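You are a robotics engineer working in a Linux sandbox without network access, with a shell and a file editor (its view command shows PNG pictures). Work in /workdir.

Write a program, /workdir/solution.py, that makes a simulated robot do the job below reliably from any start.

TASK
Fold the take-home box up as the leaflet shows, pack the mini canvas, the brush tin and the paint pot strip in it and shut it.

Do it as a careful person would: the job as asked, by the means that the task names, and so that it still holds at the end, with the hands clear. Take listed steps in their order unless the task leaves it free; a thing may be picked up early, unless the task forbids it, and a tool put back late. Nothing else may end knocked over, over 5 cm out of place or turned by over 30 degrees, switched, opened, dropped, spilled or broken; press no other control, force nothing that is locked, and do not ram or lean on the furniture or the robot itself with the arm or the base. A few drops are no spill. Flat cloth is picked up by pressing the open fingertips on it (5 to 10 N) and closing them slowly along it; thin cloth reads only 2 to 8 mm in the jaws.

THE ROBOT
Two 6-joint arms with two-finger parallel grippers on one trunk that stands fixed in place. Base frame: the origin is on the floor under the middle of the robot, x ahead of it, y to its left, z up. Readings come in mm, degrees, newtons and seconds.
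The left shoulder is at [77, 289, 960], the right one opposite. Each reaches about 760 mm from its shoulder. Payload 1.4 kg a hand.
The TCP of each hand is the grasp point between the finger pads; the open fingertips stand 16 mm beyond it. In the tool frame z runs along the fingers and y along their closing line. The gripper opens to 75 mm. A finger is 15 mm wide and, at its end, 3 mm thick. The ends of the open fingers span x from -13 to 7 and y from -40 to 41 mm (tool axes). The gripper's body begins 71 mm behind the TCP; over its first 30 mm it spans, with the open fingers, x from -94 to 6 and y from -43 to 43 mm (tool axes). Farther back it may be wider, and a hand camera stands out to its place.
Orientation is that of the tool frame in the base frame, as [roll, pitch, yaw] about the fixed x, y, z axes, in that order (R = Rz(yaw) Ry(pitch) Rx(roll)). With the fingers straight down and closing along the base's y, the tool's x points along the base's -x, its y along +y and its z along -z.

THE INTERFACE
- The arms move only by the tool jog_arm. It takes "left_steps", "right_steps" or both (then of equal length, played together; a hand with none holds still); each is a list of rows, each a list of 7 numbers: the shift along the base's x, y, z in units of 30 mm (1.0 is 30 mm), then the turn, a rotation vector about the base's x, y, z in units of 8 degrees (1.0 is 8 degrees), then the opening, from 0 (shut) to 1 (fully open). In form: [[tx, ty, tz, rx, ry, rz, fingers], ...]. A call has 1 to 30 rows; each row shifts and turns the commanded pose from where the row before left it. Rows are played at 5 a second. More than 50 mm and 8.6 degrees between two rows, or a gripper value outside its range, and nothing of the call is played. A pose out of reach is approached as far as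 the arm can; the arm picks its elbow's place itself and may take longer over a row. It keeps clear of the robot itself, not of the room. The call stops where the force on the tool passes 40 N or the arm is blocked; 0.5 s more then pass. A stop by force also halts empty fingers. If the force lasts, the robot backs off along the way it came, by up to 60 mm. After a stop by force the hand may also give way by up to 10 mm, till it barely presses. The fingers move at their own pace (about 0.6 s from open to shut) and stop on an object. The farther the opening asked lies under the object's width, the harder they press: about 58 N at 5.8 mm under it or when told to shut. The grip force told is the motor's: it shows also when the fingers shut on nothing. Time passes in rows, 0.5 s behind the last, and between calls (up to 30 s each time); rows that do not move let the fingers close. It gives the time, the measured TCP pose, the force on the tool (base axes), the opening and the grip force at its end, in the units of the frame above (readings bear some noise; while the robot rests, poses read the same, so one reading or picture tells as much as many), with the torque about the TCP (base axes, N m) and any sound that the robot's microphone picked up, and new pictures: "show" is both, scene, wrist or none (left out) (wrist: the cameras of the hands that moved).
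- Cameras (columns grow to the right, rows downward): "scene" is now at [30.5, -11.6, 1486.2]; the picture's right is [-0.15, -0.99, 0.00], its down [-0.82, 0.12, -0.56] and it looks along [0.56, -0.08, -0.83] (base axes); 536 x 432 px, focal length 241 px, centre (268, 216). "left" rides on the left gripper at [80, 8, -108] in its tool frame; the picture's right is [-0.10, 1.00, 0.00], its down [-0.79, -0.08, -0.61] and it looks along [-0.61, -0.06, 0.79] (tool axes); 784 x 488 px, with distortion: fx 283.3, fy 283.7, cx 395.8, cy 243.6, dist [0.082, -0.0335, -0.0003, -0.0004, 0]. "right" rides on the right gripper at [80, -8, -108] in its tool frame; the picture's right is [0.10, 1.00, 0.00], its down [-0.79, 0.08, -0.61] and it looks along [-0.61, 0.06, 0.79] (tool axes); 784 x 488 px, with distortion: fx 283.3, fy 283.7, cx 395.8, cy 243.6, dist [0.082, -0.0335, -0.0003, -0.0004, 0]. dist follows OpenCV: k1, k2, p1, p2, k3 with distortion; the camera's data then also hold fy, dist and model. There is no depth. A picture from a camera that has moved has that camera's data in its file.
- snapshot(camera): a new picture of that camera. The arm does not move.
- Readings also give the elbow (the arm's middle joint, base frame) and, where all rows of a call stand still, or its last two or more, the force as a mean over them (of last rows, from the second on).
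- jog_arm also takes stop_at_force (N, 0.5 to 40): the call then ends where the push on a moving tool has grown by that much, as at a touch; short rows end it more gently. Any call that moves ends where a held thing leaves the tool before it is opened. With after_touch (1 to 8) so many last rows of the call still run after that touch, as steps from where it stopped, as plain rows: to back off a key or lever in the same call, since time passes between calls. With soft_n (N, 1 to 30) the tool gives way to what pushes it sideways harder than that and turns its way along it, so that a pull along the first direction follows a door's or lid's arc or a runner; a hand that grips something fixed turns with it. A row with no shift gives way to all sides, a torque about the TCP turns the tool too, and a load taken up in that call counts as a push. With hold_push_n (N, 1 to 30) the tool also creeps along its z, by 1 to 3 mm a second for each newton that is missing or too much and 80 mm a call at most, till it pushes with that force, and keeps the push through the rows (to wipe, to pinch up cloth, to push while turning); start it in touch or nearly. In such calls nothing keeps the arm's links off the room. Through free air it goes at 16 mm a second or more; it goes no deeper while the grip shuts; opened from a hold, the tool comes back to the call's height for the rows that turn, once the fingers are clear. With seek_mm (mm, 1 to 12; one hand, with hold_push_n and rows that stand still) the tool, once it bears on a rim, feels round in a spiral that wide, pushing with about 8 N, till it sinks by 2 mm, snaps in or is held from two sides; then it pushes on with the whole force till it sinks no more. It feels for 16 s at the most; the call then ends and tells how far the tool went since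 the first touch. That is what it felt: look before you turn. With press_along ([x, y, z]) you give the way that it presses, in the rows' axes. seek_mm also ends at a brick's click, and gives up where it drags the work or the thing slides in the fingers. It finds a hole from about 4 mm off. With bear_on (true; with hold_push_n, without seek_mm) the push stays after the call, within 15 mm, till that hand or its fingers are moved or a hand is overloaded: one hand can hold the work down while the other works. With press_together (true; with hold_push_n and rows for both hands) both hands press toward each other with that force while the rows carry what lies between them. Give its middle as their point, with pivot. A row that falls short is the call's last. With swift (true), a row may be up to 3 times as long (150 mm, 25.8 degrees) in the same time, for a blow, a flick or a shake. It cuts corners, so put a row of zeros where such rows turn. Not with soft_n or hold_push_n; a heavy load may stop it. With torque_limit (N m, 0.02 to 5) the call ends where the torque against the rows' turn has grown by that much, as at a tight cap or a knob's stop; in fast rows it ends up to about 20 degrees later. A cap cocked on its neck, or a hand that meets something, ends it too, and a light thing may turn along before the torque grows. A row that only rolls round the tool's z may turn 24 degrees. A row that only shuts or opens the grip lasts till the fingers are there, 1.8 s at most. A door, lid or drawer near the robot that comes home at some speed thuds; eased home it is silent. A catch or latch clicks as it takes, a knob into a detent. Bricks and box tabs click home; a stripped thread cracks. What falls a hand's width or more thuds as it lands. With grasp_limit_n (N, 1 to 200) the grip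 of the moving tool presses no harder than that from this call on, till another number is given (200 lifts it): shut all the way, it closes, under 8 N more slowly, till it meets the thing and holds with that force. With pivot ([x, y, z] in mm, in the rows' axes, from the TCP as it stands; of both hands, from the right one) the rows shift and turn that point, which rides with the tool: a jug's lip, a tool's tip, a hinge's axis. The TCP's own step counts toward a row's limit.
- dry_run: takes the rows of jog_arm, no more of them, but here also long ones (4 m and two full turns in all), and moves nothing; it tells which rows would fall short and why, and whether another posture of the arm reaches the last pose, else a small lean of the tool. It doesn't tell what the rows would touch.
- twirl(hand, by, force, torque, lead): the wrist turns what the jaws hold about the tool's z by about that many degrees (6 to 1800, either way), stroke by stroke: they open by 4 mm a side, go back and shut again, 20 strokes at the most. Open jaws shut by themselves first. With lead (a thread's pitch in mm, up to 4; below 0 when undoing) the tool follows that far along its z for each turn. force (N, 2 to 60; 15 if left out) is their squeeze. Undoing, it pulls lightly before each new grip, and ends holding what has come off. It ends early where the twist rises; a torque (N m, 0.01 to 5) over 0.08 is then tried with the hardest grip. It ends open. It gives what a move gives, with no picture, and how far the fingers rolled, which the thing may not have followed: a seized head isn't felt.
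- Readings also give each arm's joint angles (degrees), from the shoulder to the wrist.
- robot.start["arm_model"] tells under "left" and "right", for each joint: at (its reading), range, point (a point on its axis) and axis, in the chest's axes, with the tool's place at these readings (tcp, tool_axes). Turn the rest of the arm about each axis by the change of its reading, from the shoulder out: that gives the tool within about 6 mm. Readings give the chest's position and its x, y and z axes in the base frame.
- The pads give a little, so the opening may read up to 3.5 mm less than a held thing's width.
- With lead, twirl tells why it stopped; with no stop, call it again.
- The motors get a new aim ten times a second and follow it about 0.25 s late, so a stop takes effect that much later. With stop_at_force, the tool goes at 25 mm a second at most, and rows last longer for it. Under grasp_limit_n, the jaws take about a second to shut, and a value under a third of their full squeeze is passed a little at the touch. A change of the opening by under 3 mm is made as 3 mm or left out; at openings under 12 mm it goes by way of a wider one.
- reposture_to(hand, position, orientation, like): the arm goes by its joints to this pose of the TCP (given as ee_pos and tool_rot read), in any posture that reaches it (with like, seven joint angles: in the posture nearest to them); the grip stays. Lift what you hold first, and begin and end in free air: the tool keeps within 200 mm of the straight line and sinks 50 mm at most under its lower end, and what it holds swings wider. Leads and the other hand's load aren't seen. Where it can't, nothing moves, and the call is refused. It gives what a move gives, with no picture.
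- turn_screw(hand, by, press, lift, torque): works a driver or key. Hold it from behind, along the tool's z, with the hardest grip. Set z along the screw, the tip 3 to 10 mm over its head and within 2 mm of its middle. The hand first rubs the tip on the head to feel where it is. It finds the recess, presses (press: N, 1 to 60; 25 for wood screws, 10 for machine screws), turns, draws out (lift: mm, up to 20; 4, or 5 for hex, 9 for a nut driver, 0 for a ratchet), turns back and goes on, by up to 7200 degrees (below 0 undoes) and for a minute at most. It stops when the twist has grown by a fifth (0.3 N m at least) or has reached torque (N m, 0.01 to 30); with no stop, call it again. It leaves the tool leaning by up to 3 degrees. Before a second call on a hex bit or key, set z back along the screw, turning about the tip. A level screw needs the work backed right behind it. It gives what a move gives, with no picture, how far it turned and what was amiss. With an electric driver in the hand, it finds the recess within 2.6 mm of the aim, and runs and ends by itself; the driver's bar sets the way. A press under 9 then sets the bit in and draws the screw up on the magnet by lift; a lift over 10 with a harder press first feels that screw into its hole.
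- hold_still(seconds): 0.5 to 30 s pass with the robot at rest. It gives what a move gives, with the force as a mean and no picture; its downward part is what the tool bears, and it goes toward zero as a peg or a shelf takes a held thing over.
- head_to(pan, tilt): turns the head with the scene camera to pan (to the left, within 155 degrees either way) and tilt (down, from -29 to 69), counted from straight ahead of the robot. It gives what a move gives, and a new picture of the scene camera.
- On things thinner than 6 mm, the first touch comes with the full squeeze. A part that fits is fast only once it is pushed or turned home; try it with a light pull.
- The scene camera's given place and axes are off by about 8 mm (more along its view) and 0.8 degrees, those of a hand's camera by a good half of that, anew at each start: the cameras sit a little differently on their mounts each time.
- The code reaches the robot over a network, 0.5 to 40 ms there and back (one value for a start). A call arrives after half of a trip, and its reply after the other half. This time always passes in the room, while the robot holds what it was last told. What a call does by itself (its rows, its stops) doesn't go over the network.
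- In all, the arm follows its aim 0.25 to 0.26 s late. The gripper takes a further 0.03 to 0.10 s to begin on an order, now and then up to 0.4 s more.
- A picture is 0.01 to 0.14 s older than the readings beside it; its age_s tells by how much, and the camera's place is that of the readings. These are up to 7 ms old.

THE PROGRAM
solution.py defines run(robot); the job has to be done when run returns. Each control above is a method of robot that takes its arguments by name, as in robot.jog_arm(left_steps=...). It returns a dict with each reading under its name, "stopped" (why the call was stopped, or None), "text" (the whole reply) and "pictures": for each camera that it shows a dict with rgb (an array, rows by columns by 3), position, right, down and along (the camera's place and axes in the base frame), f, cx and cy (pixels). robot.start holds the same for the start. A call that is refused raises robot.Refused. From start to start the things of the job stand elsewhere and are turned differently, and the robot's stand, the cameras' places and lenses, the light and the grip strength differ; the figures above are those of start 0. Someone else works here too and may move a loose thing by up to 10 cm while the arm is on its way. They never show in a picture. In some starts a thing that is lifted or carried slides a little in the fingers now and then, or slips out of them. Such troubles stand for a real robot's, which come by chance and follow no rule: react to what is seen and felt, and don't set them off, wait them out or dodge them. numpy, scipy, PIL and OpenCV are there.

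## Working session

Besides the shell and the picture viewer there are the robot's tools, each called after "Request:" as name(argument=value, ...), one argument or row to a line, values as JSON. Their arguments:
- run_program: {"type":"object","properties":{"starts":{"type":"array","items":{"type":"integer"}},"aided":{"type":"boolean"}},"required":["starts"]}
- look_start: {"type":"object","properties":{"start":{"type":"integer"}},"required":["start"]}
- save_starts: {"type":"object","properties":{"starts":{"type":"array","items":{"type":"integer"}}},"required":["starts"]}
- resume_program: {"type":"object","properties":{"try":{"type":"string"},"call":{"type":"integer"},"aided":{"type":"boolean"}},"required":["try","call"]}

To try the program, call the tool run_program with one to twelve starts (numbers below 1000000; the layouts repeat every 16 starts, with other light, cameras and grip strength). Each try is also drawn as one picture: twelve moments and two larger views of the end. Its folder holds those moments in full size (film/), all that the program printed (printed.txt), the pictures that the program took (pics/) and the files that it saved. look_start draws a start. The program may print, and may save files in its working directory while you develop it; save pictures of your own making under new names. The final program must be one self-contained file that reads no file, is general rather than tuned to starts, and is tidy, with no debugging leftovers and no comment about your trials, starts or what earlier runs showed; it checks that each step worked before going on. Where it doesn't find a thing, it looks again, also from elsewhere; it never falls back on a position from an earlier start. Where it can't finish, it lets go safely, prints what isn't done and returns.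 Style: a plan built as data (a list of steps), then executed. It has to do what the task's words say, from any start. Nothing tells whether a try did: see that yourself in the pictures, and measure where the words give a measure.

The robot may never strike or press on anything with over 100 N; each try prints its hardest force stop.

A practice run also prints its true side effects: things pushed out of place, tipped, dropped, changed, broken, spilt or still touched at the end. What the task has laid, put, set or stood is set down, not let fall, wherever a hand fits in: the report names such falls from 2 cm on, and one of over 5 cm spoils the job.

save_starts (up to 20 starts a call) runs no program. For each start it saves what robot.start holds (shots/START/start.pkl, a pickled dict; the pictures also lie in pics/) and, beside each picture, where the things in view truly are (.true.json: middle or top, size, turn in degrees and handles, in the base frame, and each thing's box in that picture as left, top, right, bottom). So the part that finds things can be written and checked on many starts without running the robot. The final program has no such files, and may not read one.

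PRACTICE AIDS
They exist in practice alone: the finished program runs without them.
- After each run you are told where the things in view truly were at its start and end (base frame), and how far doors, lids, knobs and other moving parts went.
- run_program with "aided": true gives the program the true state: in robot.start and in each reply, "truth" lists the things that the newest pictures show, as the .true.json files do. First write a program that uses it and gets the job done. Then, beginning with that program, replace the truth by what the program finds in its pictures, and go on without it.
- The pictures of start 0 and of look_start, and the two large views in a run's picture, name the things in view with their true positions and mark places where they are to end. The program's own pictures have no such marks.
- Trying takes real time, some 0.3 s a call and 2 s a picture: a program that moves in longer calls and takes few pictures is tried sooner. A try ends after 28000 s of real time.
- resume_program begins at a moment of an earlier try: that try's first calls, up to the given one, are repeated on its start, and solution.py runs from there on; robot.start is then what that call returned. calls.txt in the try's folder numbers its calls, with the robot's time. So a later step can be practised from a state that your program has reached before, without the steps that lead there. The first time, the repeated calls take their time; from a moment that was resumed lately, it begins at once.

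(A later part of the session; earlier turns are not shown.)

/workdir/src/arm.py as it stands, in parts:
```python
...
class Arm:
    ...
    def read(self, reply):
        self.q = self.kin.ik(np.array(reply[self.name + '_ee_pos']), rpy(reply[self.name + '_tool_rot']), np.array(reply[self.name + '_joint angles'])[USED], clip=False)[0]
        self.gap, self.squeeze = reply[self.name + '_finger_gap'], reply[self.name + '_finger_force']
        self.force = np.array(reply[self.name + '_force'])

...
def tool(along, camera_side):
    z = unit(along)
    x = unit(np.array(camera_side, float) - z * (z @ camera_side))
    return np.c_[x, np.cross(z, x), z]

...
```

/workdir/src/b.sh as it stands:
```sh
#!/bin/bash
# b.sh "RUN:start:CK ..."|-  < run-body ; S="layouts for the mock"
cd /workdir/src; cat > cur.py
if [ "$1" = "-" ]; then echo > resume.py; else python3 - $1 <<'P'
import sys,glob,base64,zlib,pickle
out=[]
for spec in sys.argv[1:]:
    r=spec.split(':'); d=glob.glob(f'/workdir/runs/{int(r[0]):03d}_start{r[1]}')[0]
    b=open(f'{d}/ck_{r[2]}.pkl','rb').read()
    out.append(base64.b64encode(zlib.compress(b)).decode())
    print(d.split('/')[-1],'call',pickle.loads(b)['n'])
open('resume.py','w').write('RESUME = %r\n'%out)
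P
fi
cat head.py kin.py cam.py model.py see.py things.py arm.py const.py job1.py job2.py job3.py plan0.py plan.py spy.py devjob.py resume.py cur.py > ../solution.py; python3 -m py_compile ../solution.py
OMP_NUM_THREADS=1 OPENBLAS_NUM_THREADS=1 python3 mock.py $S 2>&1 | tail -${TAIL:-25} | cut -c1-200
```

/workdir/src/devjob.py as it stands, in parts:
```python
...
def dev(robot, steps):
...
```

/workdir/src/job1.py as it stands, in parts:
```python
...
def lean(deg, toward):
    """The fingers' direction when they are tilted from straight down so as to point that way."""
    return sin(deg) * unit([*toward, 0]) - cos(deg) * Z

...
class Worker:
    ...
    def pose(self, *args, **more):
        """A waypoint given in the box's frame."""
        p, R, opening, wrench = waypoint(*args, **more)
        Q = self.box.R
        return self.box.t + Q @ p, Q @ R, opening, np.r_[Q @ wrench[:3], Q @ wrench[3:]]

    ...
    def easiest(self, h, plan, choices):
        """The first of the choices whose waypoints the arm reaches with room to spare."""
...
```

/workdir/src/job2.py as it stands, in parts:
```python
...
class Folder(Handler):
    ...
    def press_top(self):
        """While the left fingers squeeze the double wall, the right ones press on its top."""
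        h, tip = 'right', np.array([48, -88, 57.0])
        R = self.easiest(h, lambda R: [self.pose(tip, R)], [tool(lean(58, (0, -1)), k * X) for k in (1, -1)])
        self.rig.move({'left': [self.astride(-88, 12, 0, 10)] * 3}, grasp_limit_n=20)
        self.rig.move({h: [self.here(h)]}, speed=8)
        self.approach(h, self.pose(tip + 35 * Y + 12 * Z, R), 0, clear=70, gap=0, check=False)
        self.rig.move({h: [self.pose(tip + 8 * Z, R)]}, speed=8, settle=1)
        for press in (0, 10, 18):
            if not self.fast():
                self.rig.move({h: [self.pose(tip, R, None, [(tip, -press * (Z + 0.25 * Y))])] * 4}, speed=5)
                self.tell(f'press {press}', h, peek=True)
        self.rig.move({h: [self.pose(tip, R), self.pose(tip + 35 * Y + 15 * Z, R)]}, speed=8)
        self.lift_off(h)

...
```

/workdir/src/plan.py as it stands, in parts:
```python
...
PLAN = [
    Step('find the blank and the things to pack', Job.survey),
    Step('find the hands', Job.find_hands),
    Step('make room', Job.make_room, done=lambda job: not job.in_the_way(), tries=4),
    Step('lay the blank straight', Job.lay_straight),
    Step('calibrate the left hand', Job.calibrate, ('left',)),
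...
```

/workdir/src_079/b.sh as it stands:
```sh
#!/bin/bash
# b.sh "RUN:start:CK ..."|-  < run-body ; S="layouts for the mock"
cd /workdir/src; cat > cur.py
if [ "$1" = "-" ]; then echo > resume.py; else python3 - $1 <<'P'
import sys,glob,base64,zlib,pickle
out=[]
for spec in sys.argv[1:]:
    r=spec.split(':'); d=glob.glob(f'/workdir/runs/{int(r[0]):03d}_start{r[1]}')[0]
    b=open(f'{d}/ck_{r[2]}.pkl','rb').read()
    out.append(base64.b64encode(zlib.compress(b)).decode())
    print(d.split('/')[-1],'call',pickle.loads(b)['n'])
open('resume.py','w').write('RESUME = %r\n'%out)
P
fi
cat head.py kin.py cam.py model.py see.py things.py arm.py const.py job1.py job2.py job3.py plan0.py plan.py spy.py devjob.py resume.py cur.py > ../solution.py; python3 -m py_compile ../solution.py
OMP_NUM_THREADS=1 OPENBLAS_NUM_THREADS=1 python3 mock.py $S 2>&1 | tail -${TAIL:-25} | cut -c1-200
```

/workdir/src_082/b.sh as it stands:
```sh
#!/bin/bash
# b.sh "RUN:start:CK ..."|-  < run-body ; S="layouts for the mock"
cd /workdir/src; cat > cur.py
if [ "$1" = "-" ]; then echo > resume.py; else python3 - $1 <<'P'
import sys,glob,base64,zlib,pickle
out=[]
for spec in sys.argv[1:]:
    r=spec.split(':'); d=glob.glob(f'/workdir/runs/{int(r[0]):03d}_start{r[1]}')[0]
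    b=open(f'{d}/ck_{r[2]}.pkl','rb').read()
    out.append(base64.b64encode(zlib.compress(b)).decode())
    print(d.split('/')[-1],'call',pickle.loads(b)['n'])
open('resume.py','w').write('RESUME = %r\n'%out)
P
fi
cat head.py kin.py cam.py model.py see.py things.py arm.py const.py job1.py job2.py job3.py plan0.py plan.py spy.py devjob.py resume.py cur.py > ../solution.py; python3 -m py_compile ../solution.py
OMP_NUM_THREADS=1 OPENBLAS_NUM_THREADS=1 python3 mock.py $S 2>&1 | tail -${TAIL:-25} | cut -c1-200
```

```bash
cd /workdir/src; cat job3.py plan0.py plan.py spy.py devjob.py mock.py
```

```text
class Job(Folder):
    """Packs the tub and shuts its lid."""

    def present(self):
        self.free_hands()
        self.park('left')
        x, least = self.station(385, 370)
        self.place(x, PACK_Y, least)
        self.park('right')
        self.find_items(self.view('scene'), ITEMS)

    def packed(self, name):
        """Whether a thing lies in the tub, clear of where the wings and the flap will come."""
        x, y, yaw = self.items[name]
        corners = ((np.c_[footprint(name), np.zeros(4)] @ rot(Z, yaw).T + [x, y, TABLE] - self.box.t) @ self.box.R)[:, :2]
        return np.abs(corners[:, 0]).max() < 75 and -70 < corners[:, 1].min() and corners[:, 1].max() < 88

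    def pack(self, name):
        """Lays a thing in its slot; if neither hand can do it in one go, the left one brings it nearer first."""
        self.free_hands()
        x, y, _ = self.box.t + self.box.R @ [SLOTS[name], 14, 0]
        slot = [(x, y, self.box.place[2] + turn) for turn in (90, 270)]
        for _ in range(4):
            if any(self.carry(h, name, slot) for h in ('right', 'left')):
                return
            stage = np.array([max(self.near + 70, 330), self.box.place[1] + 175])
            self.shift(name, stage, stage[1] - 55, self.rig.arm['right'].kin.point[0][:2])
        raise Trouble(f'no hand gets the {name} into the box')

    def raise_lid(self):
        """Grips the flap and lifts the lid by it, which creases the back wall."""
        h, start = 'right', self.box.angle['back']

        def at(slant, back, opening=0, pull=0.0, short=0.0):
            Q, t = self.box.frames(back=back)['flap']
            tip = Q @ [0, 342 + short, CARD / 2] + t
            return self.pose(tip, rot(X, -0.08 * back) @ Q @ tool([-sin(slant), -cos(slant), 0], X), opening, [(tip, pull * Q[:, 1])])

        self.secure(1)
        aim, slant = self.easiest(h, lambda c: [at(c[1], a) for a in np.linspace(start, c[0], 5)], list(product((88, 80, 72), (25, 35, 15, 45))))
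        self.approach(h, at(slant, start, short=32), 30, clear=66, gap=0)
        self.rig.move({h: [at(slant, start, 30)]}, speed=8, settle=1)
        self.rig.move({h: [at(slant, start, g) for g in CLOSING if g < 30]}, grasp_limit_n=200)
        self.tell('grip', h)
        if self.holds(h, CARD) and self.rig.move({h: [at(slant, a, 0, min(2, a / 10)) for a in np.linspace(start, aim, 14)]}, speed=12, settle=1):
            self.tell('up', h, peek=True)
            self.rig.wait(3)
            self.rig.move({h: [at(slant, a) for a in np.linspace(aim, 38, 8)]}, speed=15)
            self.box.angle['back'] = 36
        self.let_go(h, 30, back=30)
        self.park(h)
        self.let_go('left')
        self.look('left', back=(0, 60), lid=(-8, 15), flap=(0, 90))

    def lid_pose(self, back, lid, push=0.0, brace=0.0, away=0.0):
        """One finger against the lid's outer face; the other comes to lie behind the back wall as the lid shuts."""
        total = back + lid
        Q, t = frames({'back': back, 'lid': lid})['lid']
        if total < 90:
            front = Q @ [0, 316, -2.5 - away] + t - 45 * Z
        else:
            front = Q @ [0, 144.4 + np.interp(total, [90, 115, 140, 158, 180], [126, 120, 70, 66, 72]), -2.5 - away] + t
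        tilt = np.interp(total, [90, 140, 158, 180], [22, 38, 32.6, 12])
        rear = front + 75 * np.array([0, cos(tilt), -sin(tilt)])
        R = rot(X, -tilt) @ rot(Y, np.interp(total, [60, 130], [25, 0])) @ tool(-Z, X)
        return self.pose((front + rear) / 2, R, 75, [(front, push * Q[:, 2]), (rear, -brace * Y)])

    def fork(self, y, z, gap, inward=0.0, press=0.0):
        """The left fingers, leaning low and one over the other, with the upper tip at y and z."""
        upper, down = np.array([10, y, z]), -gap * np.array([0, cos(58), sin(58)])
        return self.pose(upper + down / 2, tool(lean(58, (0, 1)), X), gap, [(upper + down / 2, inward * Y), (upper, -press * Z)])

    def see_lid(self):
        """Finds the half-shut lid and its flap with the left hand's camera and the head's."""
        self.box.angle['back'] = 89
        fit = self.track([self.view('left'), self.view('scene')], dict(lid=(40, 92), flap=(40, 100)), 18)
        self.tell('lid seen', fit=fit)
        self.box.place = fit.box.place
        self.box.angle.update({name: fit.box.angle[name] for name in ('lid', 'flap')})
        return self.box.angle['lid']

    def swing_lid(self):
        """The left fingers hold the tub by its front wall while the right hand pushes the back wall upright and the lid over."""
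        self.approach('left', self.fork(-105, 64, 20), 20, clear=80, gap=0)
        self.rig.move({'left': [self.fork(-84, 64, 20)]}, speed=6, settle=1)
        self.rig.move({'left': [self.fork(-84, 55, 20), self.fork(-84, 55, 20, 0, 11), self.fork(-83, 55, 20, 3.5, 11)]}, speed=5)
        self.tell('fork', 'left', peek=True)
        back, lid = self.box.angle['back'], self.box.angle['lid']
        behind = max(0, self.box.point('flap', [0, 361, 0])[1] - self.box.point('flap', [0, 316, 0])[1]) + 18
        p, R = self.lid_pose(back, lid)[:2]
        self.approach('right', (p + self.box.R @ Y * behind, R), 75, clear=self.box_height() + 10, gap=0)
        way = [*np.linspace((back, lid), (90, max(lid, 15)), 7), *np.linspace((90, max(lid, 15)), (90, max(lid, 40)), 5)[1:]]
        self.rig.move({'right': [self.lid_pose(b, l, np.interp(b + l, [back + lid, 116], [0, 3])) for b, l in way for _ in range(2)]}, speed=10)
        self.tell('over', 'right', peek=True)
        for lid in (50, 58, 65):
            self.rig.follow('right', [self.lid_pose(90, lid, 4.5, 1)], 5, within=3, tries=3)
            self.tell(f'L{lid} x={self.rig.arm["right"].extra @ self.box.R}', 'right', peek=True)
        self.box.angle.update(back=89, lid=65, bearN=90, bearF=90)

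    def tuck_flap(self):
        """The upper left finger turns the flap in behind the front wall while the right hand brings the lid down."""
        h, aim = 'right', 65
        self.rig.move({'left': [self.fork(-84, 55, 20), self.fork(-88, 60, 20), self.fork(-122, 66, 20), self.fork(-125, 80, 33)]}, speed=10, settle=1)
        for _ in range(3):
            lid = self.see_lid()
            if 66 < lid < 74:
                break
            aim += np.clip(70.5 - lid, -8, 8)
            self.rig.follow(h, [self.lid_pose(90, aim, 4.5, 1)], 7, within=2, tries=3)
            self.tell(f'L{aim:.0f} x={self.rig.arm[h].extra @ self.box.R}', h, peek=True)
        if not 62 < lid < 77:
            raise Trouble('the lid does not come down')
        start = self.box.angle['flap']
        face = [self.box.point('flap', [0, 346, -2], flap=a)[1:] for a in np.linspace(start, 104, 5)]
        self.rig.move({'left': [self.fork(face[0][0] - 10, face[0][1] + 5, 33)]}, speed=8, settle=1)
        self.rig.move({'left': [self.fork(*at, 33, 2 * k) for k, at in enumerate(face) for _ in range(2)],
                       h: [self.lid_pose(90, aim, 4.5 + k, 1 + k) for k in range(5) for _ in range(2)]}, speed=8)
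        self.tell('pushed', 'left', peek=True)
        self.rig.follow('left', [self.fork(-74, max(face[-1][1] - 5, 64), 33, 8)], 6, tries=3)
        self.tell('in', 'left', peek=True)
        for lid, push, z in ((75, 11, 63), (79, 15, 59), (82, 20, 59)):
            self.rig.move({'left': [self.fork(-76, z, 33, 10)] * 4, h: [self.lid_pose(90, lid, push, 5)] * 4}, speed=6)
            self.tell(f'lid{lid}', h, peek=True)
        self.rig.move({'left': [self.fork(-84, 60, 33, 3), self.fork(-120, 66, 33)], h: [self.lid_pose(90, 86, 16)]}, speed=6)
        self.tell('out', h, peek=True)

    def shut_lid(self):
        """Brings the lid down with its wings inside the side walls and its flap behind the front wall, and presses it home."""
        h = 'right'
        self.free_hands()
        self.swing_lid()
        self.ck('l')  # DEV
        self.tuck_flap()
        self.rig.move({h: [self.lid_pose(90, 91, 18)] * 4}, speed=8)
        self.tell('home', h, peek=True)
        self.rig.move({'left': [self.fork(-120, 105, 0), self.fork(-58, 100, 0), self.fork(-58, 57, 0)] + [self.fork(-58, 57, 0, 0, 12)] * 3}, speed=10)
        self.tell('pressed', 'left', peek=True)
        self.rig.wait(4)
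        self.rig.move({h: [self.lid_pose(90, 90), self.lid_pose(90, 90, away=70)], 'left': [self.fork(-58, 57, 0), self.fork(-58, 110, 0)]}, speed=8)
        self.box.angle.update(back=89, lid=90, flap=88, bearN=90, bearF=90)
        self.park(*HANDS)
        self.rig.wait(8)
        self.look('left', back=(30, 91), lid=(0, 98))

    def bent(self, **least):
        return all(self.box.angle[name] > angle for name, angle in least.items())
Step = namedtuple('Step', 'what action args done tries', defaults=((), None, 3))

def perform(job, step):
    """Tries a step until its check passes."""
    trouble = 'it did not come out right'
    for _ in range(step.tries):
        if step.done and step.done(job):
            return
        try:
            step.action(job, *step.args)
            if not step.done:
                return
        except Trouble as reason:
            trouble = reason
            job.tell(f'TROUBLE {reason}')
            with suppress(Trouble):
                job.start_over()
    if not (step.done and step.done(job)):
        raise Trouble(trouble)

def bending(what, action, name, rest, least, tries):
    return Step(what, action, (name, rest), lambda job: job.bent(**{name: least}), tries)

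PLAN = [
    Step('find the blank and the things to pack', Job.survey),
    Step('find the hands', Job.find_hands),
    Step('make room', Job.make_room, done=lambda job: not job.in_the_way(), tries=4),
    Step('lay the blank straight', Job.lay_straight),
    Step('calibrate the left hand', Job.calibrate, ('left',)),
    Step('calibrate the right hand', Job.calibrate, ('right',)),
    bending('fold the far side up', Job.crease, 'sideF', 75, 68, 5),
    bending('fold the near side up', Job.crease, 'sideN', 75, 68, 5),
    bending('turn the near back ear in', Job.tuck, 'bearN', 95, 78, 4),
    bending('turn the far back ear in', Job.tuck, 'bearF', 95, 78, 4),
    bending('turn the far front ear in', Job.tuck, 'fearF', 84, 68, 4),
    bending('turn the near front ear in', Job.tuck, 'fearN', 82, 68, 4),
    Step('crease the wall top', Job.bend_top, done=lambda job: job.bent(top=27), tries=4),
    Step('fold the front wall up and roll it over the ears till the tabs click', Job.close_front, done=Job.fast, tries=3),
    bending('fold the flap in', Job.crease, 'flap', 70, 58, 5),
    bending('fold the far wing up', Job.crease, 'wingF', 80, 64, 5),
    bending('fold the far wing in', Job.fold_over, 'wingF', 95, 87, 3),
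    bending('fold the near wing up', Job.crease, 'wingN', 80, 64, 5),
    bending('fold the near wing in', Job.fold_over, 'wingN', 95, 87, 3),
    bending('keep the near back ear in', Job.tuck, 'bearN', 96, 88, 2),
    bending('keep the far back ear in', Job.tuck, 'bearF', 96, 88, 2),
    Step('bring the tub within reach of both hands', Job.present),
    *(Step(f'pack the {name}', Job.pack, (name,), lambda job, name=name: job.packed(name), 5) for name in SLOTS),
    Step('fold the back wall up', Job.raise_lid, done=lambda job: job.bent(back=18)),
    Step('shut the lid', Job.shut_lid, done=lambda job: job.box.angle['back'] + job.box.angle['lid'] > 174, tries=4),
]
import pickle, os, base64, zlib, traceback
np.set_printoptions(suppress=True, precision=1, linewidth=200)
NAMES = {'right side': 'sideN', 'left side': 'sideF', 'right front ear': 'fearN', 'left front ear': 'fearF', 'right back ear': 'bearN', 'left back ear': 'bearF', 'front wall': 'front', 'wall top': 'top', 'inner wall': 'inner', 'back wall': 'back', 'lid': 'lid', 'lid flap': 'flap', 'right lid wing': 'wingN', 'left lid wing': 'wingF'}
class Spy:
    """dev only: logs every call."""
    def __init__(self, robot):
        self.robot, self.start, self.Refused = robot, robot.start, robot.Refused
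        self.log, self.n, self.truth, self.rig, self.job, self.told = [], 0, {}, None, None, {}
        self.see(robot.start)
    def see(self, r):
        for t in r.get('truth', []) or []:
            self.truth[t['name'].replace('take-home box ', '')] = dict(t, n=self.n)
    def __getattr__(self, name):
        f = getattr(self.robot, name)
        def call(**kw):
            if vars(self).get('time', 0) > globals().get('CAP', 1e9): raise SystemError('time cap')
            r = f(**kw)
            self.n += 1
            self.see(r)
            self.time = r.get('time_s', self.__dict__.get('time', 0))
            extra = [l[:60] for l in r['text'].split('\n') if not l.startswith(('time_s', 'left_', 'right_', 'chest', 'head', 'left joints', 'right joints', 'truth', 'taken', 'stop'))]
            if r['stopped'] or extra: print('   !', self.n, (r['stopped'] or '')[:70], *extra)
            d = {k: v for k, v in r.items() if k != 'text'}
            d.update(n=self.n, call=name, kw=kw, pictures={c: {k: v for k, v in p.items() if k != 'rgb'} for c, p in (r.get('pictures') or {}).items()})
            if self.rig is not None:
                d['arms'] = {h: dict(goal=a.goal.copy(), side=a.side.copy(), q_cmd=a.q_cmd.copy(), error=a.error.copy(), fix=a.fix.copy(), mount_t=a.mount_t.copy(), q=a.q.copy(), gap=a.gap, load=a.load.copy()) for h, a in self.rig.arm.items()}
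            if getattr(self.job, 'box', None) is not None:
                d['box'] = (self.job.box.place.copy(), dict(self.job.box.angle))
            self.log.append(d)
            return r
        return call
    def ckpt(self, name):
        st = dict(n=self.n, clicks=self.rig.clicks, truth=self.truth, offset=self.__dict__.get('offset'), job={k: (vars(v) if k == 'box' else v) for k, v in vars(self.job).items() if k not in ('rig', 'views')}, arms={h: {k: (vars(v) if k == 'kin' else v) for k, v in vars(a).items()} for h, a in self.rig.arm.items()})
        pickle.dump(st, open(f'ck_{name}.pkl', 'wb'))
        print('CKPT', name, self.n, end=' ')
    def save(self):
        pickle.dump(self.log, open('log.pkl', 'wb'))
    def angles(self):
        return {v: self.truth[k]['now'] for k, v in NAMES.items() if k in self.truth}
    def state(self, full=False):
        if 'take-home box' not in self.truth: return ''
        b = self.truth['take-home box']
        a = self.angles()
        a['box'] = np.array([*b['centre'], b['yaw'] % 360, b['tilt']], float)
        old = {} if full else self.told
        new = {k: v for k, v in a.items() if np.abs(v - old.get(k, 0)).max() > 1.2}
        old.update(new)
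        return ' '.join(f"{k}={','.join(f'{x:.0f}' for x in np.atleast_1d(v))}" for k, v in new.items())

def begin(robot):
    spy = Spy(robot)
    if 'RESUME' in globals():
        st = min((pickle.loads(zlib.decompress(base64.b64decode(r))) for r in RESUME), key=lambda st: sum(np.abs(st['arms'][h]['q'] - np.array(robot.start[h + '_joint angles'])[USED]).sum() for h in HANDS))
        rig = Rig.__new__(Rig); rig.robot, rig.reply, rig.arm, rig.clicks = spy, robot.start, {}, st.get('clicks', 0)
        for h, v in st['arms'].items():
            a = Arm.__new__(Arm); vars(a).update(v)
            k = Kin.__new__(Kin); vars(k).update(v['kin']); a.kin = k
            rig.arm[h] = a
        spy.n = st['n']; spy.truth = {**st['truth'], **spy.truth}; spy.offset = st['offset']
    else:
        rig = Rig(spy)
    spy.rig = rig
    return spy, rig, st if 'RESUME' in globals() else None
def _tell(self, tag, h=None, fit=None, item=None, peek=False):
    spy = self.rig.robot
    if peek and spy.truth: spy.snapshot(camera=h)
    f = lambda v, k=0: ','.join(f'{x:.{k}f}' for x in np.atleast_1d(v))
    out = f'{spy.n} {tag}'
    if fit is not None:
        out += f' [{f(fit.hits)}|{f(100 * fit.share)}%]'
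        if tag.endswith('aim'): out += f' {h[0]} {f(fit.moved[-6:], 1)}'
        elif 'take-home box' in spy.truth:
            b = spy.truth['take-home box']
            off = fit.box.place - [*b['centre'][:2], b['yaw'] % 360]
            if spy.__dict__.get('offset') is None or tag.startswith('table'): spy.offset = off
            bad = {k: (fit.box.angle[k], v) for k, v in spy.angles().items() if abs(fit.box.angle[k] - v) > 3.5}
            out += f' off={f(off - spy.offset, 1)} ' + ' '.join(f'{k}:{a:.0f}/{v:.0f}' for k, (a, v) in bad.items())
        else:
            out += f' {f(fit.box.place)} ' + ' '.join(f'{k}={a:.0f}' for k, a in fit.box.angle.items() if abs(a - spy.told.get(k, 0)) > 3)
            spy.told.update({k: a for k, a in fit.box.angle.items() if abs(a - spy.told.get(k, 0)) > 3})
    elif h is not None:
        a, Rb, tb = self.rig.arm[h], self.box.R, self.box.t
        p, R = a.true(); pg, Rg = self.here(h)
        out += f" {h[0]} {f(Rb.T @ (p + R @ TIP - tb))} e={f(Rb.T @ (p - pg))}/{f(Rb.T @ rotvec(R @ Rg.T))} F={f(Rb.T @ a.force)} g={a.gap}/{self.rig.reply[h + '_finger_force']:.0f}"
    if item is not None:
        out += f' at {f(self.items[item])}'
        if item in spy.truth: out += f" true {f(spy.truth[item]['centre'])},{spy.truth[item]['yaw'] % 180:.0f}"
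    print(out, spy.state())
Worker.tell = _tell
Worker.ck = lambda self, name: self.rig.robot.ckpt(name)

LOOKS = []
def _record():
    view, look, register = Worker.view, Worker.look, Worker.register
    def v(self, name, doubt=None):
        w = view(self, name, doubt)
        LOOKS.append(dict(kind='view', n=self.rig.robot.n, name=name, doubt=w.doubt[::3], cam=deepcopy(vars(w.cam)), prior=self.box and deepcopy(vars(self.box)), truth=self.rig.robot.angles(), tbox=self.rig.robot.truth.get('take-home box'), offset=self.rig.robot.__dict__.get('offset')))
        return w
    def l(self, *hands, **k):
        LOOKS.append(dict(kind='look', n=self.rig.robot.n, hands=hands, k=k))
        return look(self, *hands, **k)
    v.__name__, l.__name__ = 'view', 'look'
    Worker.view, Worker.look = v, l
_record()

def dev(robot, steps):
    import contextlib, io, sys, time, re
    began = time.strftime('%X')
    text = io.StringIO()
    with contextlib.redirect_stdout(sys.stdout if 'MOCK' in globals() else text):
        spy, rig, st = begin(robot)
        job = spy.job = Job(rig)
        if st:
            vars(job).update(st['job'])
            job.box = Box(*st['job']['box']['place'], st['job']['box']['angle'])
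        end, fails = 'END', []
        try:
            for step in steps:
                if isinstance(step, str):
                    spy.ckpt(step)
                    continue
                if not isinstance(step, Step):
                    step = Step(str(step[0]), step[0] if callable(step[0]) else getattr(Job, step[0]), step[1:], None, 1)
                if step in PLAN and PLAN.index(step) > 2: spy.ckpt(str(PLAN.index(step)))
                print(f'== {step.what[:40]} t={getattr(spy, "time", 0) if "time" in vars(spy) else 0:.0f}')
                now = vars(spy).get('time', 0)
                if 'SKIP' in globals() and SKIP(step, now, job):
                    print('skipped'); continue
                try:
                    perform(job, step)
                except Trouble as e:
                    if not re.search(globals().get('GO_ON', 'xxx'), step.what): raise
                    print(f'FAILED but going on: {e}'); fails.append(step.what[:22])
                if 'AFTER' in globals(): AFTER(step)
        except Exception as e:
            traceback.print_exc(file=sys.stdout)
            end = f'FAILED {step.what}: {e!r}'[:150]
        end += f' {fails} t={vars(spy).get("time", 0):.0f}'
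        print(end)
        spy.save()
        if 'MOCK' not in globals(): pickle.dump(LOOKS, open('looks.pkl', 'wb'))
    open('log.txt', 'w').write(text.getvalue() + f"real {began} - {time.strftime('%X')}\n")
    print(end)

def VARIANT(job):
    job.pinches = getattr(job, 'pinches', int(job.rig.robot.start['left_ee_pos'][0])) + 1
    return job.pinches % 2
import os,pickle,sys,time,json,numpy as np
os.makedirs('/tmp/mock',exist_ok=True); os.chdir('/tmp/mock')
def mock(S,verbose):
    G={'__name__':'x'}; exec(compile(open('/workdir/solution.py').read(),'solution.py','exec'),G)
    st=pickle.load(open(f'/workdir/shots/{S}/start.pkl','rb'))
    TR={}
    for cam in ('scene','left','right'): TR.update({t['name']:t for t in json.load(open(f'/workdir/shots/{S}/pics/000_{cam}.true.json'))['things']})
    T=[0.0]
    class Fake:
        start=st; Refused=Exception
        def __getattr__(self,n):
            def f(**k):
                rows=len(k.get('left_steps') or k.get('right_steps') or [])
                T[0]+=0.2*rows+0.5*(rows>0)+k.get('seconds',0)
                return dict({a:b for a,b in st.items() if a!='truth'},stopped=None,text='time_s',left_finger_force=10,right_finger_force=10)
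            return f
    def take(self,reply):
        self.reply=reply
        for a in self.arm.values(): a.q=a.goal+a.flex(a.goal,a.load); a.gap=max(a.opening,2.5); a.squeeze=10
    W=G['Worker']; G['Rig'].take=take; G['Rig'].settle=lambda *a,**k: False
    NEAR={0:364,1:292,2:352,3:225,4:225,5:256,6:192,7:250,8:215,9:292,10:196,11:260,12:264,13:240,14:360,15:240}
    def survey(self):
        self.park('left','right'); b=TR['take-home box']; self.box=G['Box'](*b['centre'][:2],b['yaw']%360)
        self.items={n:np.array([*TR[n]['centre'][:2],TR[n]['yaw']]) for n in G['ITEMS']}
        self.near=NEAR[S]; self.back=self.near+365; self.end=b['centre'][1]+600
    def look(self,*hands,**k): self.box.angle.update(self.fast()); self.watch(*[h for h in hands if h not in self.busy])
    def reg(self,h,*a,**k): self.rig.arm[h].seen=self.rig.arm[h].seen or [0]; return True
    class V: cam=type('C',(),dict(rgb=np.zeros((488,784,3),np.uint8)))
    W.survey,W.look,W.register=survey,look,reg
    W.view=lambda *a,**k: V; W.find_items=W.confirm=lambda *a,**k: None; W.holds=lambda *a: True
    W.tell=lambda self,tag,*a,**k: verbose and tag.startswith(('stroke','rolled')) and print('  ',tag)
    G['Rig'].picture=lambda *a: V.cam
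    G['find_item']=lambda view,name,near,*a: np.array(near,float)
    W.lay_straight=lambda self: self.place(self.station()[0],G['WORK_Y'],self.station()[1])
    J=G['Job']
    def after(name,fn):
        f=getattr(J,name)
        def g(self,*a): f(self,*a); fn(self,*a)
        g.__name__=name; setattr(J,name,g)
    def gl(self,h,**l):
        for n in l: a=self.box.angle[n]=39 if l[n][0]<30 else 67 if l[n][0]<50 else 77; return a
    W.glance=gl
    def sl(self): self.box.angle.update(lid=70); return 70
    J.see_lid=sl
    sh=J.shove
    def shove(self,paths,*a,**k):
        sh(self,paths,*a,**k)
        if k.get('check') is False:
            n=min(self.items,key=lambda n: np.linalg.norm(self.items[n][:2]-paths['left'][0][:2])); self.items[n][:2]=paths['left'][-1][:2]; print('   shoved',n)
    J.shove=shove
    after('tuck',lambda self,n,rest: self.box.angle.update({n:rest-(10 if self.box.angle['front']<70 else 0)}))
    after('bend_top',lambda self: self.box.angle.update(top=46))
    after('raise_front',lambda self: self.box.angle.update(front=90))
    after('press_top',lambda self: setattr(self.rig,'clicks',2))
    G['find_tips']=lambda *a: None
    G['PLAN'][:]=[s._replace(action=getattr(G['Job'],{'survey':'survey'}.get(s.action.__name__,s.action.__name__))) for s in G['PLAN']]
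    G['Spy'].ckpt=lambda *a,**k: None; G['Spy'].save=lambda s: None; G['Spy'].state=lambda *s: ''
    G['MOCK']=True
    BOX={'body':([-94,-43,-150],[6,43,-71]),'cam':([62,-22,-126],[98,22,-92]),'wrist':([-84,-40,-270],[-4,40,-150]),'fing':([-64,-23,-71],[7,23,-45])}
    JOB=[]; WORST={}
    init=W.__init__
    def ini(self,*a): init(self,*a); JOB.append(self)
    W.__init__=ini
    def pts(lo,hi,n=4): return np.stack(np.meshgrid(*[np.linspace(a,b,n) for a,b in zip(lo,hi)]),-1).reshape(-1,3)
    def dist(P,lo,hi): return np.linalg.norm(np.maximum(0,np.maximum(lo-P,P-hi)),axis=1).min()
    def note(k,d):
        if d<WORST.get(k,1e9): WORST[k]=d
    play=G['Rig'].play
    def pl(self,paths,**k):
        j=JOB[0]; O={}
        if j.box is None or os.environ.get('FAST'): return play(self,paths,**k)
        for name,(R,t) in j.box.world_frames().items():
            poly=np.array(G['PANELS'][name][3],float)
            P=np.concatenate([np.linspace(a,b,10) for a,b in zip(poly,np.roll(poly,-1,0))])
            O[name]=np.c_[P,np.full(len(P),1.4)]@R.T+t
        n=max(len(p) for p in paths.values())
        for i in list(range(0,n,3))+[n-1]:
            S_={}
            for h,a in self.arm.items():
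                q,g=(paths[h][min(i,len(paths[h])-1)][:2]) if h in paths else (a.goal,a.opening)
                S_[h]=(*a.true(q,0*q),g)
            for h in paths:
                p,R,g=S_[h]; po,Ro,_=S_['left' if h=='right' else 'right']
                for part,(lo,hi) in BOX.items():
                    lo,hi=np.array(lo,float),np.array(hi,float)
                    if part=='fing': lo[1]-=g/2; hi[1]+=g/2
                    Wp=pts(lo,hi)@R.T+p
                    note((h[0],part,'table'),Wp[:,2].min()-730)
                    note((h[0],part,'BACK'),np.maximum(j.back+0.3*(Wp[:,2]-730)-Wp[:,0],Wp[:,2]-1000).min()-10)
                    if Wp[:,2].min()<990:
                        for name,P in O.items(): note((h[0],part,name),dist((P-p)@R,lo,hi)+6)
                    if np.linalg.norm(p-po)<400:
                        for o,(l2,h2) in BOX.items(): note((h[0],part,'other-'+o),dist((Wp-po)@Ro,np.array(l2),np.array(h2))-15)
        return play(self,paths,**k)
    G['Rig'].play=pl
    def report(step):
        w=sorted((d,k) for k,d in WORST.items() if d<10)[:3]; WORST.clear()
        if w: print('  near:',step.what[:28],[(' '.join(k),round(d)) for d,k in w])
    G['AFTER']=report
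    import io,contextlib
    t=time.time(); text=io.StringIO()
    with contextlib.redirect_stdout(text): G['run'](Fake())
    L=[l for l in text.getvalue().split('\n') if l and not l.startswith('END') and not l.startswith('==')]
    L=[l for i,l in enumerate(L) if l not in L[:i]]
    return '\n'.join(L+[f'mock {S}: sim {T[0]:.0f}s cpu {time.time()-t:.1f}s'])
if __name__=='__main__':
    from multiprocessing import Pool
    os.environ['OMP_NUM_THREADS']='1'
    S=[int(a) for a in sys.argv[1:]] or [3]
    print('\n'.join(Pool(2).starmap(mock,[(s,bool(os.environ.get('V'))) for s in S])))
```

```bash
cd /workdir/src; cat arm.py
```

```text
HANDS = ('left', 'right')
TIP = np.array([2.0, 0.0, 16.0])
LINK_MASSES = (1.24, 0.85, 0.46, 0.35, 0.7)
ERROR_SIZE = np.r_[[2.5] * 6, [0.2, 0.15, 0.6], [1.0] * 3, [10.0] * 3, [0.08] * 6, [0.5] * 3]
ERROR_MEAN = np.r_[[0.0] * 6, [0.05, 0.0, 0.5], 0, 0, 0, 0, 0, 0, [0.2, 0.1, 0.05, 0.0, 0.1, 0.06], 0, 0, 0]

JOINT_STIFFNESS = np.radians([80e3, 80e3, 80e3, 10e3, 10e3, 10e3])

UNMODELLED = np.diag([0.25] * 3 + [1.0] * 3) ** 2
LINK_FLEX = np.array([0.04, 0.04, 0.04, 0.4, 0.4, 0.4])
MOST_LEAD = 92.0

class Arm:
    load, extra = np.zeros(6), np.zeros(3)

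    def __init__(self, start, name):
        self.name = name
        self.kin = Kin(start, name)
        self.read(start)
        cam = Cam(start['pictures'][name])
        p, R = np.array(start[name + '_ee_pos']), rpy(start[name + '_tool_rot'])
        self.mount_R, self.mount_t = R.T @ cam.R, R.T @ (cam.t - p)
        self.cmd = (p, R)
        self.goal = self.q.copy()
        self.side = np.zeros(6)
        self.up = np.array([0.42, 0.9, 0.75, 0.9, 0.8, 0.7])
        self.down = -np.array([0.42, 1.1, 1.2, 0.9, 0.8, 0.7])
        self.q_cmd = self.q.copy()
        self.opening = 75.0
        self.error = ERROR_MEAN.copy()
        self.fix = np.zeros(6)
        self.seen = []

    def read(self, reply):
        self.q = self.kin.ik(np.array(reply[self.name + '_ee_pos']), rpy(reply[self.name + '_tool_rot']), np.array(reply[self.name + '_joint angles'])[USED], clip=False)[0]
        self.gap, self.squeeze = reply[self.name + '_finger_gap'], reply[self.name + '_finger_force']
        self.force = np.array(reply[self.name + '_force'])

    def gravity(self, q):
        p, R, pts, axs = self.kin.chain(q)
        at = [(pts[1] + pts[2]) / 2, (pts[2] + pts[3]) / 2, (pts[3] + pts[4]) / 2, pts[5], p + R @ [-35, 0, -85]]
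        moment = [sum(m * (c - pts[j]) for m, c in zip(LINK_MASSES[j - 1:], at[j - 1:])) for j in (1, 2, 3)]
        return np.array([0, *(np.cross(m, -0.00981 * Z) @ a for m, a in zip(moment, axs[1:4])), 0, 0])

    def yielding(self, q, wrench):
        """How far the joints' aims must lead for the hand to push with this force (N) and torque (N mm)."""
        return self.torque(q, wrench) / JOINT_STIFFNESS + self.flex(q, wrench)

    def bearable(self, q, wrench):
        """The wrench, scaled down so that the aim doesn't lead so far that the arm counts as blocked."""
        lead = self.kin.jac(q) @ self.yielding(q, wrench)
        return wrench / max(1, np.linalg.norm(lead[:3]) / MOST_LEAD, np.linalg.norm(lead[3:]) / 19)

    def torque(self, q, wrench):
        return self.kin.jac(q).T @ (wrench * np.r_[[180 / np.pi] * 3, 1, 1, 1])

    def flex(self, q, wrench):
        return self.torque(q, wrench) * LINK_FLEX / 1000

    def drag(self, q):
        return np.array([1, 0.4 + 0.125 * abs(self.gravity(q)[1]), 1, 1, 1, 1])

    def joint_error(self, load, side, e):
        return e[:6] + np.r_[0, e[6:9], 0, 0] * load - e[15:21] * side

    def true(self, q=None, side=None, e=None, load=None, fixed=True):
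        q = self.q - self.flex(self.q, self.load) if q is None else q
        e = self.error if e is None else e
        p, R = self.kin.fk(q + self.joint_error(self.gravity(q) if load is None else load, self.side if side is None else side, e))
        Q, base = from_rotvec(e[9:12]), self.kin.point[0]
        p, R = Q @ (p - base) + base + e[12:15], Q @ R
        return (p + self.fix[3:], from_rotvec(self.fix[:3]) @ R) if fixed else (p, R)

    def tip(self):
        p, R = self.true()
        return p + R @ TIP

    def solve(self, p, R, q0=None, side=None):
        q0 = self.goal if q0 is None else q0
        e = self.error
        Q, base = from_rotvec(e[9:12]), self.kin.point[0]
        off = self.joint_error(self.gravity(q0), 0 * q0 if side is None else side, e)
        q, miss = self.kin.ik(Q.T @ (p - self.fix[3:] - e[12:15] - base) + base, Q.T @ from_rotvec(-self.fix[:3]) @ R, q0 + off, clip=False)
        return q - self.joint_error(self.gravity(q - off), 0 * q0 if side is None else side, e), miss

    def reach(self, p, R):
        """Joint angles for a pose, found afresh, or None."""
        toward = p - self.kin.point[0]
        q = np.array([np.degrees(np.arctan2(toward[1], toward[0])), 25, 80, 70, 90, 0.0])
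        q[5] = rotvec(self.kin.fk(q)[1].T @ R)[2]
        q, miss = self.solve(p, R, q)
        q = (q + 180) % 360 - 180
        return q if miss < 1 else None

    def slack(self, way, q=None):
        """The least room that the joints keep to their limits along these poses."""
        q, least = self.reach(*way[0][:2]) if q is None else q, 90
        for p, R, *_ in way:
            if q is None:
                return -90
            q, miss = self.solve(p, R, q)
            hull = HAND_HULL @ R.T + p
            least = min(least, self.margin(q) if miss < 1 else -90, np.maximum(hull[:, 0] - 198, hull[:, 2] - 865).min() / 3)
        return least

    def margin(self, q):
        return np.min(np.minimum(q - self.kin.range[:, 0], self.kin.range[:, 1] - q) - [0, 0, 8, 0, 0, 0])

    def camera(self, pic):
        cam = Cam(pic)
        p, R = self.true()
        cam.R, cam.t = R @ from_rotvec(self.error[21:]) @ self.mount_R, p + R @ self.mount_t
        cam.pivot, cam.mask = p, hand_mask(cam, p, R, hand_parts(self.gap), 4)
        return cam

    def hide(self, cam):
        """Marks what this arm covers in a picture taken from the head."""
        p, R = self.true()
        joints = self.kin.chain(self.q)[2]
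        for a, b, radius in zip(joints[1:], joints[2:], (62, 55, 45, 42)):
            for c in np.linspace(a, b, 12):
                depth = (c - cam.t) @ cam.R[:, 2]
                cv2.circle(cam.mask, tuple(int(u) for u in cam.project(c)), int(radius * cam.f[0] * np.linalg.norm(c - cam.t) / max(depth, 150) ** 2), 1, -1)
        cam.mask |= hand_mask(cam, p, R, hand_parts(self.gap) + [HAND_HULL[:12], HAND_HULL[[0, 1, 2, 3, 12, 13, 14, 15]]], 3)

    def learn(self, cam, spread):
        """Takes in where the hand's camera was found to be; what the arm's model can't explain is kept as a passing fix."""
        q = self.q - self.flex(self.q, self.load)
        self.seen.append((q, self.side.copy(), self.gravity(q), cam.R.copy(), cam.t.copy(), spread))
        self.refit()
        self.fix = UNMODELLED @ np.linalg.solve(UNMODELLED + spread, self.miss(self.seen[-1], self.error))

    def miss(self, obs, e):
        q, side, load, Rc, tc, cov = obs
        p, R = self.true(q, side, e, load, fixed=False)
        Q = Rc @ (R @ from_rotvec(e[21:]) @ self.mount_R).T
        return np.r_[rotvec(Q), tc - p - Q @ R @ self.mount_t]

    def varied(self, most):
        """The newest sightings, with no more than two in like postures."""
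        kept = []
        for obs in self.seen[::-1]:
            if len(kept) < most and sum(np.abs(obs[0] - o[0]).max() < 15 for o in kept) < 2:
                kept.append(obs)
        return kept

    def refit(self):
        obs = self.varied(20)
        white = [np.linalg.inv(np.linalg.cholesky(2 * o[5] + UNMODELLED)) for o in obs]
        def res(e):
            return np.concatenate([w @ self.miss(o, e) for o, w in zip(obs, white)] + [(e - ERROR_MEAN) / ERROR_SIZE])
        e = self.error
        for _ in range(2):
            r = res(e)
            J = np.stack([(res(e + 0.01 * d) - r) / 0.01 for d in np.eye(len(e))], 1)
            w = np.r_[1 / np.sqrt(1 + (r[:-len(e)] / 2) ** 2), np.ones(len(e))]
            e = e - np.linalg.solve(J.T @ (J * w[:, None]), J.T @ (w * r))
        self.error = e

FINGER_PARTS = [
    [(7, 0, 16), (7, 1.6, 16), (-3, 0, 16), (-3, 1.6, 16), (7, 0, -4), (7, 5, -4), (-23, 0, -4), (-23, 5, -4)],
    [(7, 0, -4), (7, 5, -4), (-23, 0, -4), (-23, 5, -4), (7, 0, -45), (7, 23, -45), (-64, 0, -45), (-64, 23, -45)],
    [(7, 0, -45), (7, 24, -45), (-64, 0, -45), (-64, 24, -45), (7, 0, -66), (7, 27, -66), (-80, 0, -66), (-80, 27, -66)],
    [(8, -40, -60), (8, 27, -60), (-80, -40, -60), (-80, 27, -60), (8, -40, -72), (8, 27, -72), (-80, -40, -72), (-80, 27, -72)],
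]
BODY_PART = [(x, y, z) for x in (8, -94) for y in (-45, 45) for z in (-70, -150)]

HAND_HULL = np.array(BODY_PART + [(x, y, z) for x, z in ((102, -88), (102, -130), (-4, -270), (-84, -270)) for y in (-30, 30)], float)

def hand_parts(gap):
    parts = [(np.array(part, float) + [0, gap / 2, 0]) * [1, s, 1] for part in FINGER_PARTS for s in (1, -1)]
    return parts + [np.array(BODY_PART, float)]

def finger_points(gap):
    """Points on the fingers' outer edges, from the place between their tips."""
    return np.array([(x, s * (gap / 2 + np.interp(d, [0, 20, 61], [2.6, 6, 24])), -d) for d in range(0, 62, 2) for x in (5, -5 - d) for s in (1, -1)])

def hand_mask(cam, p, R, parts, grow):
    mask = np.zeros(cam.rgb.shape[:2], np.uint8)
    for part in parts:
        uv = cam.project(part @ R.T + p)
        cv2.fillConvexPoly(mask, cv2.convexHull(np.clip(uv, -3000, 3000).astype(np.int32)), 1)
    return cv2.dilate(mask, np.ones((2 * grow + 1,) * 2, np.uint8))

def between(a, b, s):
    return a[0] + s * (b[0] - a[0]), from_rotvec(s * rotvec(b[1] @ a[1].T)) @ a[1]

class Rig:
    def __init__(self, robot):
        self.robot = robot
        self.reply = robot.start
        self.arm = {h: Arm(robot.start, h) for h in HANDS}
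        self.clicks = 0

    def take(self, reply):
        self.reply = reply
        self.clicks += sum(line.count('click') for line in reply['text'].split('\n') if line.startswith('heard'))
        for arm in self.arm.values():
            arm.read(reply)

    def joint_path(self, arm, way, speed):
        """way: list of (p, R[, opening[, wrench]]); gives joint goals, openings and wrenches, one for each row."""
        pose, q, opening, load, out = arm.true(arm.goal, 0 * arm.goal), arm.goal, arm.opening, arm.load, []
        for p, R, *rest in way:
            new = rest[0] if rest and rest[0] is not None else opening
            wrench = rest[1] if len(rest) > 1 else np.zeros(6)
            n = int(np.ceil(max(0.1, np.linalg.norm(p - pose[0]) / speed, np.linalg.norm(rotvec(R @ pose[1].T)) / min(6.0, 2 + speed / 5), np.linalg.norm(wrench[:3] - load[:3]) / 6)))
            for i in range(1, n + 1):
                q, miss = arm.solve(*between(pose, (p, R), i / n), q)
                if miss > 1 or arm.margin(q) < 0.5:
                    raise Trouble(f'the {arm.name} hand cannot reach {np.round(p)} {np.round(q)}')
                push = load + (wrench - load) * i / n
                out.append((q, new, arm.bearable(q, push)))
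            pose, opening, load = (p, R), new, wrench
        return out

    def play(self, paths, show=None, from_reading=False, **options):
        n = max(len(path) for path in paths.values())
        rows = {h: [] for h in paths}
        for i in range(n):
            steps = {}
            for h, path in paths.items():
                arm = self.arm[h]
                q, arm.opening, arm.load = path[min(i, len(path) - 1)]
                arm.side = np.clip(arm.side + (q - arm.goal) / 0.05, -1, 1)
                if from_reading:
                    off = q + arm.flex(q, arm.load) - arm.q + arm.error[15:21] * arm.side
                    arm.side = np.where(np.abs(off) > 0.15, np.sign(off), arm.side)
                arm.goal = q
                lead = np.where(arm.side > 0, arm.up, -arm.down) * arm.side * arm.drag(q) + arm.error[15:21] * arm.side
                arm.q_cmd = np.clip(q + lead + arm.yielding(q, arm.load), arm.kin.range[:, 0] + 0.4, arm.kin.range[:, 1] - 0.4)
                p, R = arm.kin.fk(arm.q_cmd)
                steps[h] = np.r_[(p - arm.cmd[0]) / 30, rotvec(R @ arm.cmd[1].T) / 8]
                arm.cmd = (p, R)
            k = int(np.ceil(max(0.1, *(max(np.linalg.norm(s[:3]) / 1.6, np.linalg.norm(s[3:]) / 1.05) for s in steps.values()))))
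            for h, s in steps.items():
                rows[h] += [[*map(float, s / k), float(np.clip(self.arm[h].opening / 75, 0, 1))]] * k
        n = len(rows[h])
        for i in range(0, n, 30):
            args = {h + '_steps': r[i:i + 30] for h, r in rows.items()}
            if show and i + 30 >= n:
                args['show'] = show
            self.take(self.robot.jog_arm(**args, **options))
            if self.reply['stopped'] or 'out of reach' in self.reply['text']:
                self.recover(paths)
                return False
        return True

    def recover(self, moved):
        """A stop sets both hands' aims to where they are; a hand that only held something takes up its push again."""
        for h, arm in self.arm.items():
            if h in moved or self.reply['stopped']:
                arm.cmd = arm.kin.fk(arm.q)
            if h in moved:
                arm.goal, arm.q_cmd, arm.side, arm.load = arm.q.copy(), arm.q.copy(), np.zeros(6), np.zeros(6)
        for h, arm in self.arm.items():
            if h not in moved and self.reply['stopped']:
                self.play({h: [(arm.goal, arm.opening, arm.load * s) for s in (0.25, 0.5, 0.75, 1)]})

    def move(self, ways, speed=30, settle=0, **options):
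        paths = {h: self.joint_path(self.arm[h], way, speed) for h, way in ways.items()}
        for h in ways:
            self.arm[h].extra = np.zeros(3)
        n = max(len(path) for path in paths.values()) + (4 if settle else 0)
        ok = self.play({h: path + path[-1:] * (n - len(path)) for h, path in paths.items()}, **options)
        for n in range(settle if ok else 0):
            if not self.settle(list(ways), 3.0 if n else 1.2):
                break
        return ok

    def follow(self, h, way, most, speed=8, within=3.0, tries=4):
        """Follows waypoints against an uncertain load, adding the more push the more the hand lags; gives the last lag."""
        arm = self.arm[h]
        for p, R, opening, wrench in way:
            lever = np.vstack([np.eye(3), np.cross(R @ TIP, np.eye(3)).T])
            for _ in range(tries):
                extra = arm.extra / max(1, np.linalg.norm(arm.extra) / most)
                path = self.joint_path(arm, [(p, R, opening, wrench + lever @ extra)], speed)
                self.play({h: path + path[-1:]}, from_reading=True)
                lag = p + R @ TIP - arm.tip()
                give = np.stack([(arm.kin.jac(arm.goal) @ arm.yielding(arm.goal, w))[:3] for w in lever.T], 1)
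                arm.extra = extra + 0.55 * np.linalg.solve(give + 0.3 * np.eye(3), lag)
                if np.linalg.norm(lag) < within:
                    break
        return lag

    def swing(self, goals):
        """Moves hands through free air by their joints; goals: hand -> (p, R, opening)."""
        paths = {}
        for h, (p, R, opening, *_) in goals.items():
            arm = self.arm[h]
            arm.fix = np.zeros(6)
            q = arm.reach(p, R)
            if q is None or arm.margin(q) < 0.5:
                raise Trouble(f'the {h} hand cannot reach {np.round(p)} {q}')
            (p0, R0), (p1, R1) = arm.kin.fk(arm.goal), arm.kin.fk(q)
            n = int(np.ceil(max(1, np.linalg.norm(p1 - p0) / 36, np.abs(q - arm.goal).max() / 7, np.linalg.norm(rotvec(R1 @ R0.T)) / 7)))
            paths[h] = [(arm.goal + (q - arm.goal) * min(1, i / n), opening, np.zeros(6)) for i in range(1, n + 3)]
        return self.play(paths)

    def go(self, h, p, R, *opening, **options):
        return self.move({h: [(np.array(p, float), R, *opening)]}, **options)

    def settle(self, hands, within):
        paths = {}
        for h in hands:
            arm = self.arm[h]
            lead = (arm.q_cmd - arm.q) / arm.drag(arm.q)
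            arm.up += 0.7 * np.where(arm.side > 0.99, np.clip(lead, 0.2, 2.2) - arm.up, 0)
            arm.down += 0.7 * np.where(arm.side < -0.99, np.clip(lead, -2.2, -0.2) - arm.down, 0)
            want, have = arm.true(arm.goal, 0 * arm.goal), arm.true()
            if np.linalg.norm(want[0] - have[0]) > within:
                off = arm.goal - (arm.q - arm.error[15:21] * arm.side)
                arm.side = np.where(np.abs(off) > 0.12, np.sign(off), arm.side)
                paths[h] = [(arm.goal, arm.opening, arm.load)] * 4
        return bool(paths) and self.play(paths)

    def wait(self, seconds):
        self.take(self.robot.hold_still(seconds=seconds))

    def picture(self, name):
        pic = self.robot.snapshot(camera=name)['pictures'][name]
        return self.arm[name].camera(pic) if name in HANDS else Cam(pic)

def tool(along, camera_side):
    z = unit(along)
    x = unit(np.array(camera_side, float) - z * (z @ camera_side))
    return np.c_[x, np.cross(z, x), z]

class Trouble(Exception):
    pass

def find_tips(cam, p, R, gap):
    out = []
    for s in (1, -1):
        u = cam.project(p + R @ [7, s * (gap / 2 + 1), 16])
        x0, y0 = int(u[0]) - 30, int(u[1]) - 35
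        w = cv2.resize(cam.rgb[y0:y0 + 80, x0:x0 + 60, 0].astype(np.float32), None, fx=4, fy=4, interpolation=cv2.INTER_CUBIC)
        _, label = cv2.connectedComponents((w < (np.percentile(w, 3) + np.percentile(w, 70)) / 2).astype(np.uint8))
        if not label[-1].any():
            return None
        ys, xs = np.nonzero(label == np.bincount(label[-1][label[-1] > 0]).argmax())
        top = ys.min()
        out.append([x0 + (xs[(ys >= top + 2) & (ys < top + 6)].mean() + 0.5) / 4 - 0.5, y0 + top / 4 - 0.5])
    r = cam.ray(np.array(out)) @ R
    A, span = np.c_[r[0], -r[1]], np.array([0, gap + 2.0, 0])
    k = np.linalg.lstsq(A, span, rcond=None)[0]
    return np.array([7, 0, 13.2]) - (r[0] * k[0] + r[1] * k[1]) / 2 if np.linalg.norm(A @ k - span) < 3 else None
```

```bash
cd /workdir/src; python3 - <<'E'
import re
s=open('job2.py').read()
s=s.replace("""h, tip = 'right', np.array([48, -88, 57.0])
        R = self.easiest(h, lambda R: [self.pose(tip, R)], [tool(lean(58, (0, -1)), k * X) for k in (1, -1)])""","""h, tip = 'right', np.array([56, -88, 57.0])
        R = self.easiest(h, lambda R: [self.pose(tip, R)], [tool(lean(t, (0, -1)), Y) for t in (50, 46, 54)])""")
open('job2.py','w').write(s)
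E
S="3 6" V=1 ./b.sh - <<'E'
def run(robot): dev(robot, PLAN)
E
```

```text
   rolled 35 d30 to 101 g44
   rolled 35 d38 to 101 g51
  near: fold the near wing up [('r fing flap', 6)]
   stroke wingN from 77: 39 0 -1 score 5
  near: shut the lid [('r fing flap', 6)]
mock 3: sim 1050s cpu 20.6s
   stroke sideF from 0: 56 55 -1 score 3
  near: fold the far side up [('r fing BACK', 7)]
   stroke sideN from 0: 30 -55 -1 score -0
   rolled 40 d12 to 62 g59
   rolled 40 d23 to 104 g42
   rolled 35 d43 to 101 g58
  near: turn the far front ear in [('r cam other-body', 5)]
  near: turn the near front ear in [('r body other-cam', 0)]
  near: fold the front wall up and r [('r body other-body', -15), ('r fing other-cam', -15), ('l body other-body', -15)]
   stroke flap from 0: 56 0 1 score 10
   stroke wingF from 0: 56 -25 -1 score 6
   stroke wingF from 80: 39 0 1 score 10
   stroke wingN from 0: 44 0 1 score 3
   rolled 40 d24 to 86 g49
   rolled 40 d30 to 106 g42
   rolled 40 d38 to 106 g48
   stroke wingN from 77: 35 0 1 score 8
  near: shut the lid [('r fing flap', 6)]
mock 6: sim 1054s cpu 23.5s
```

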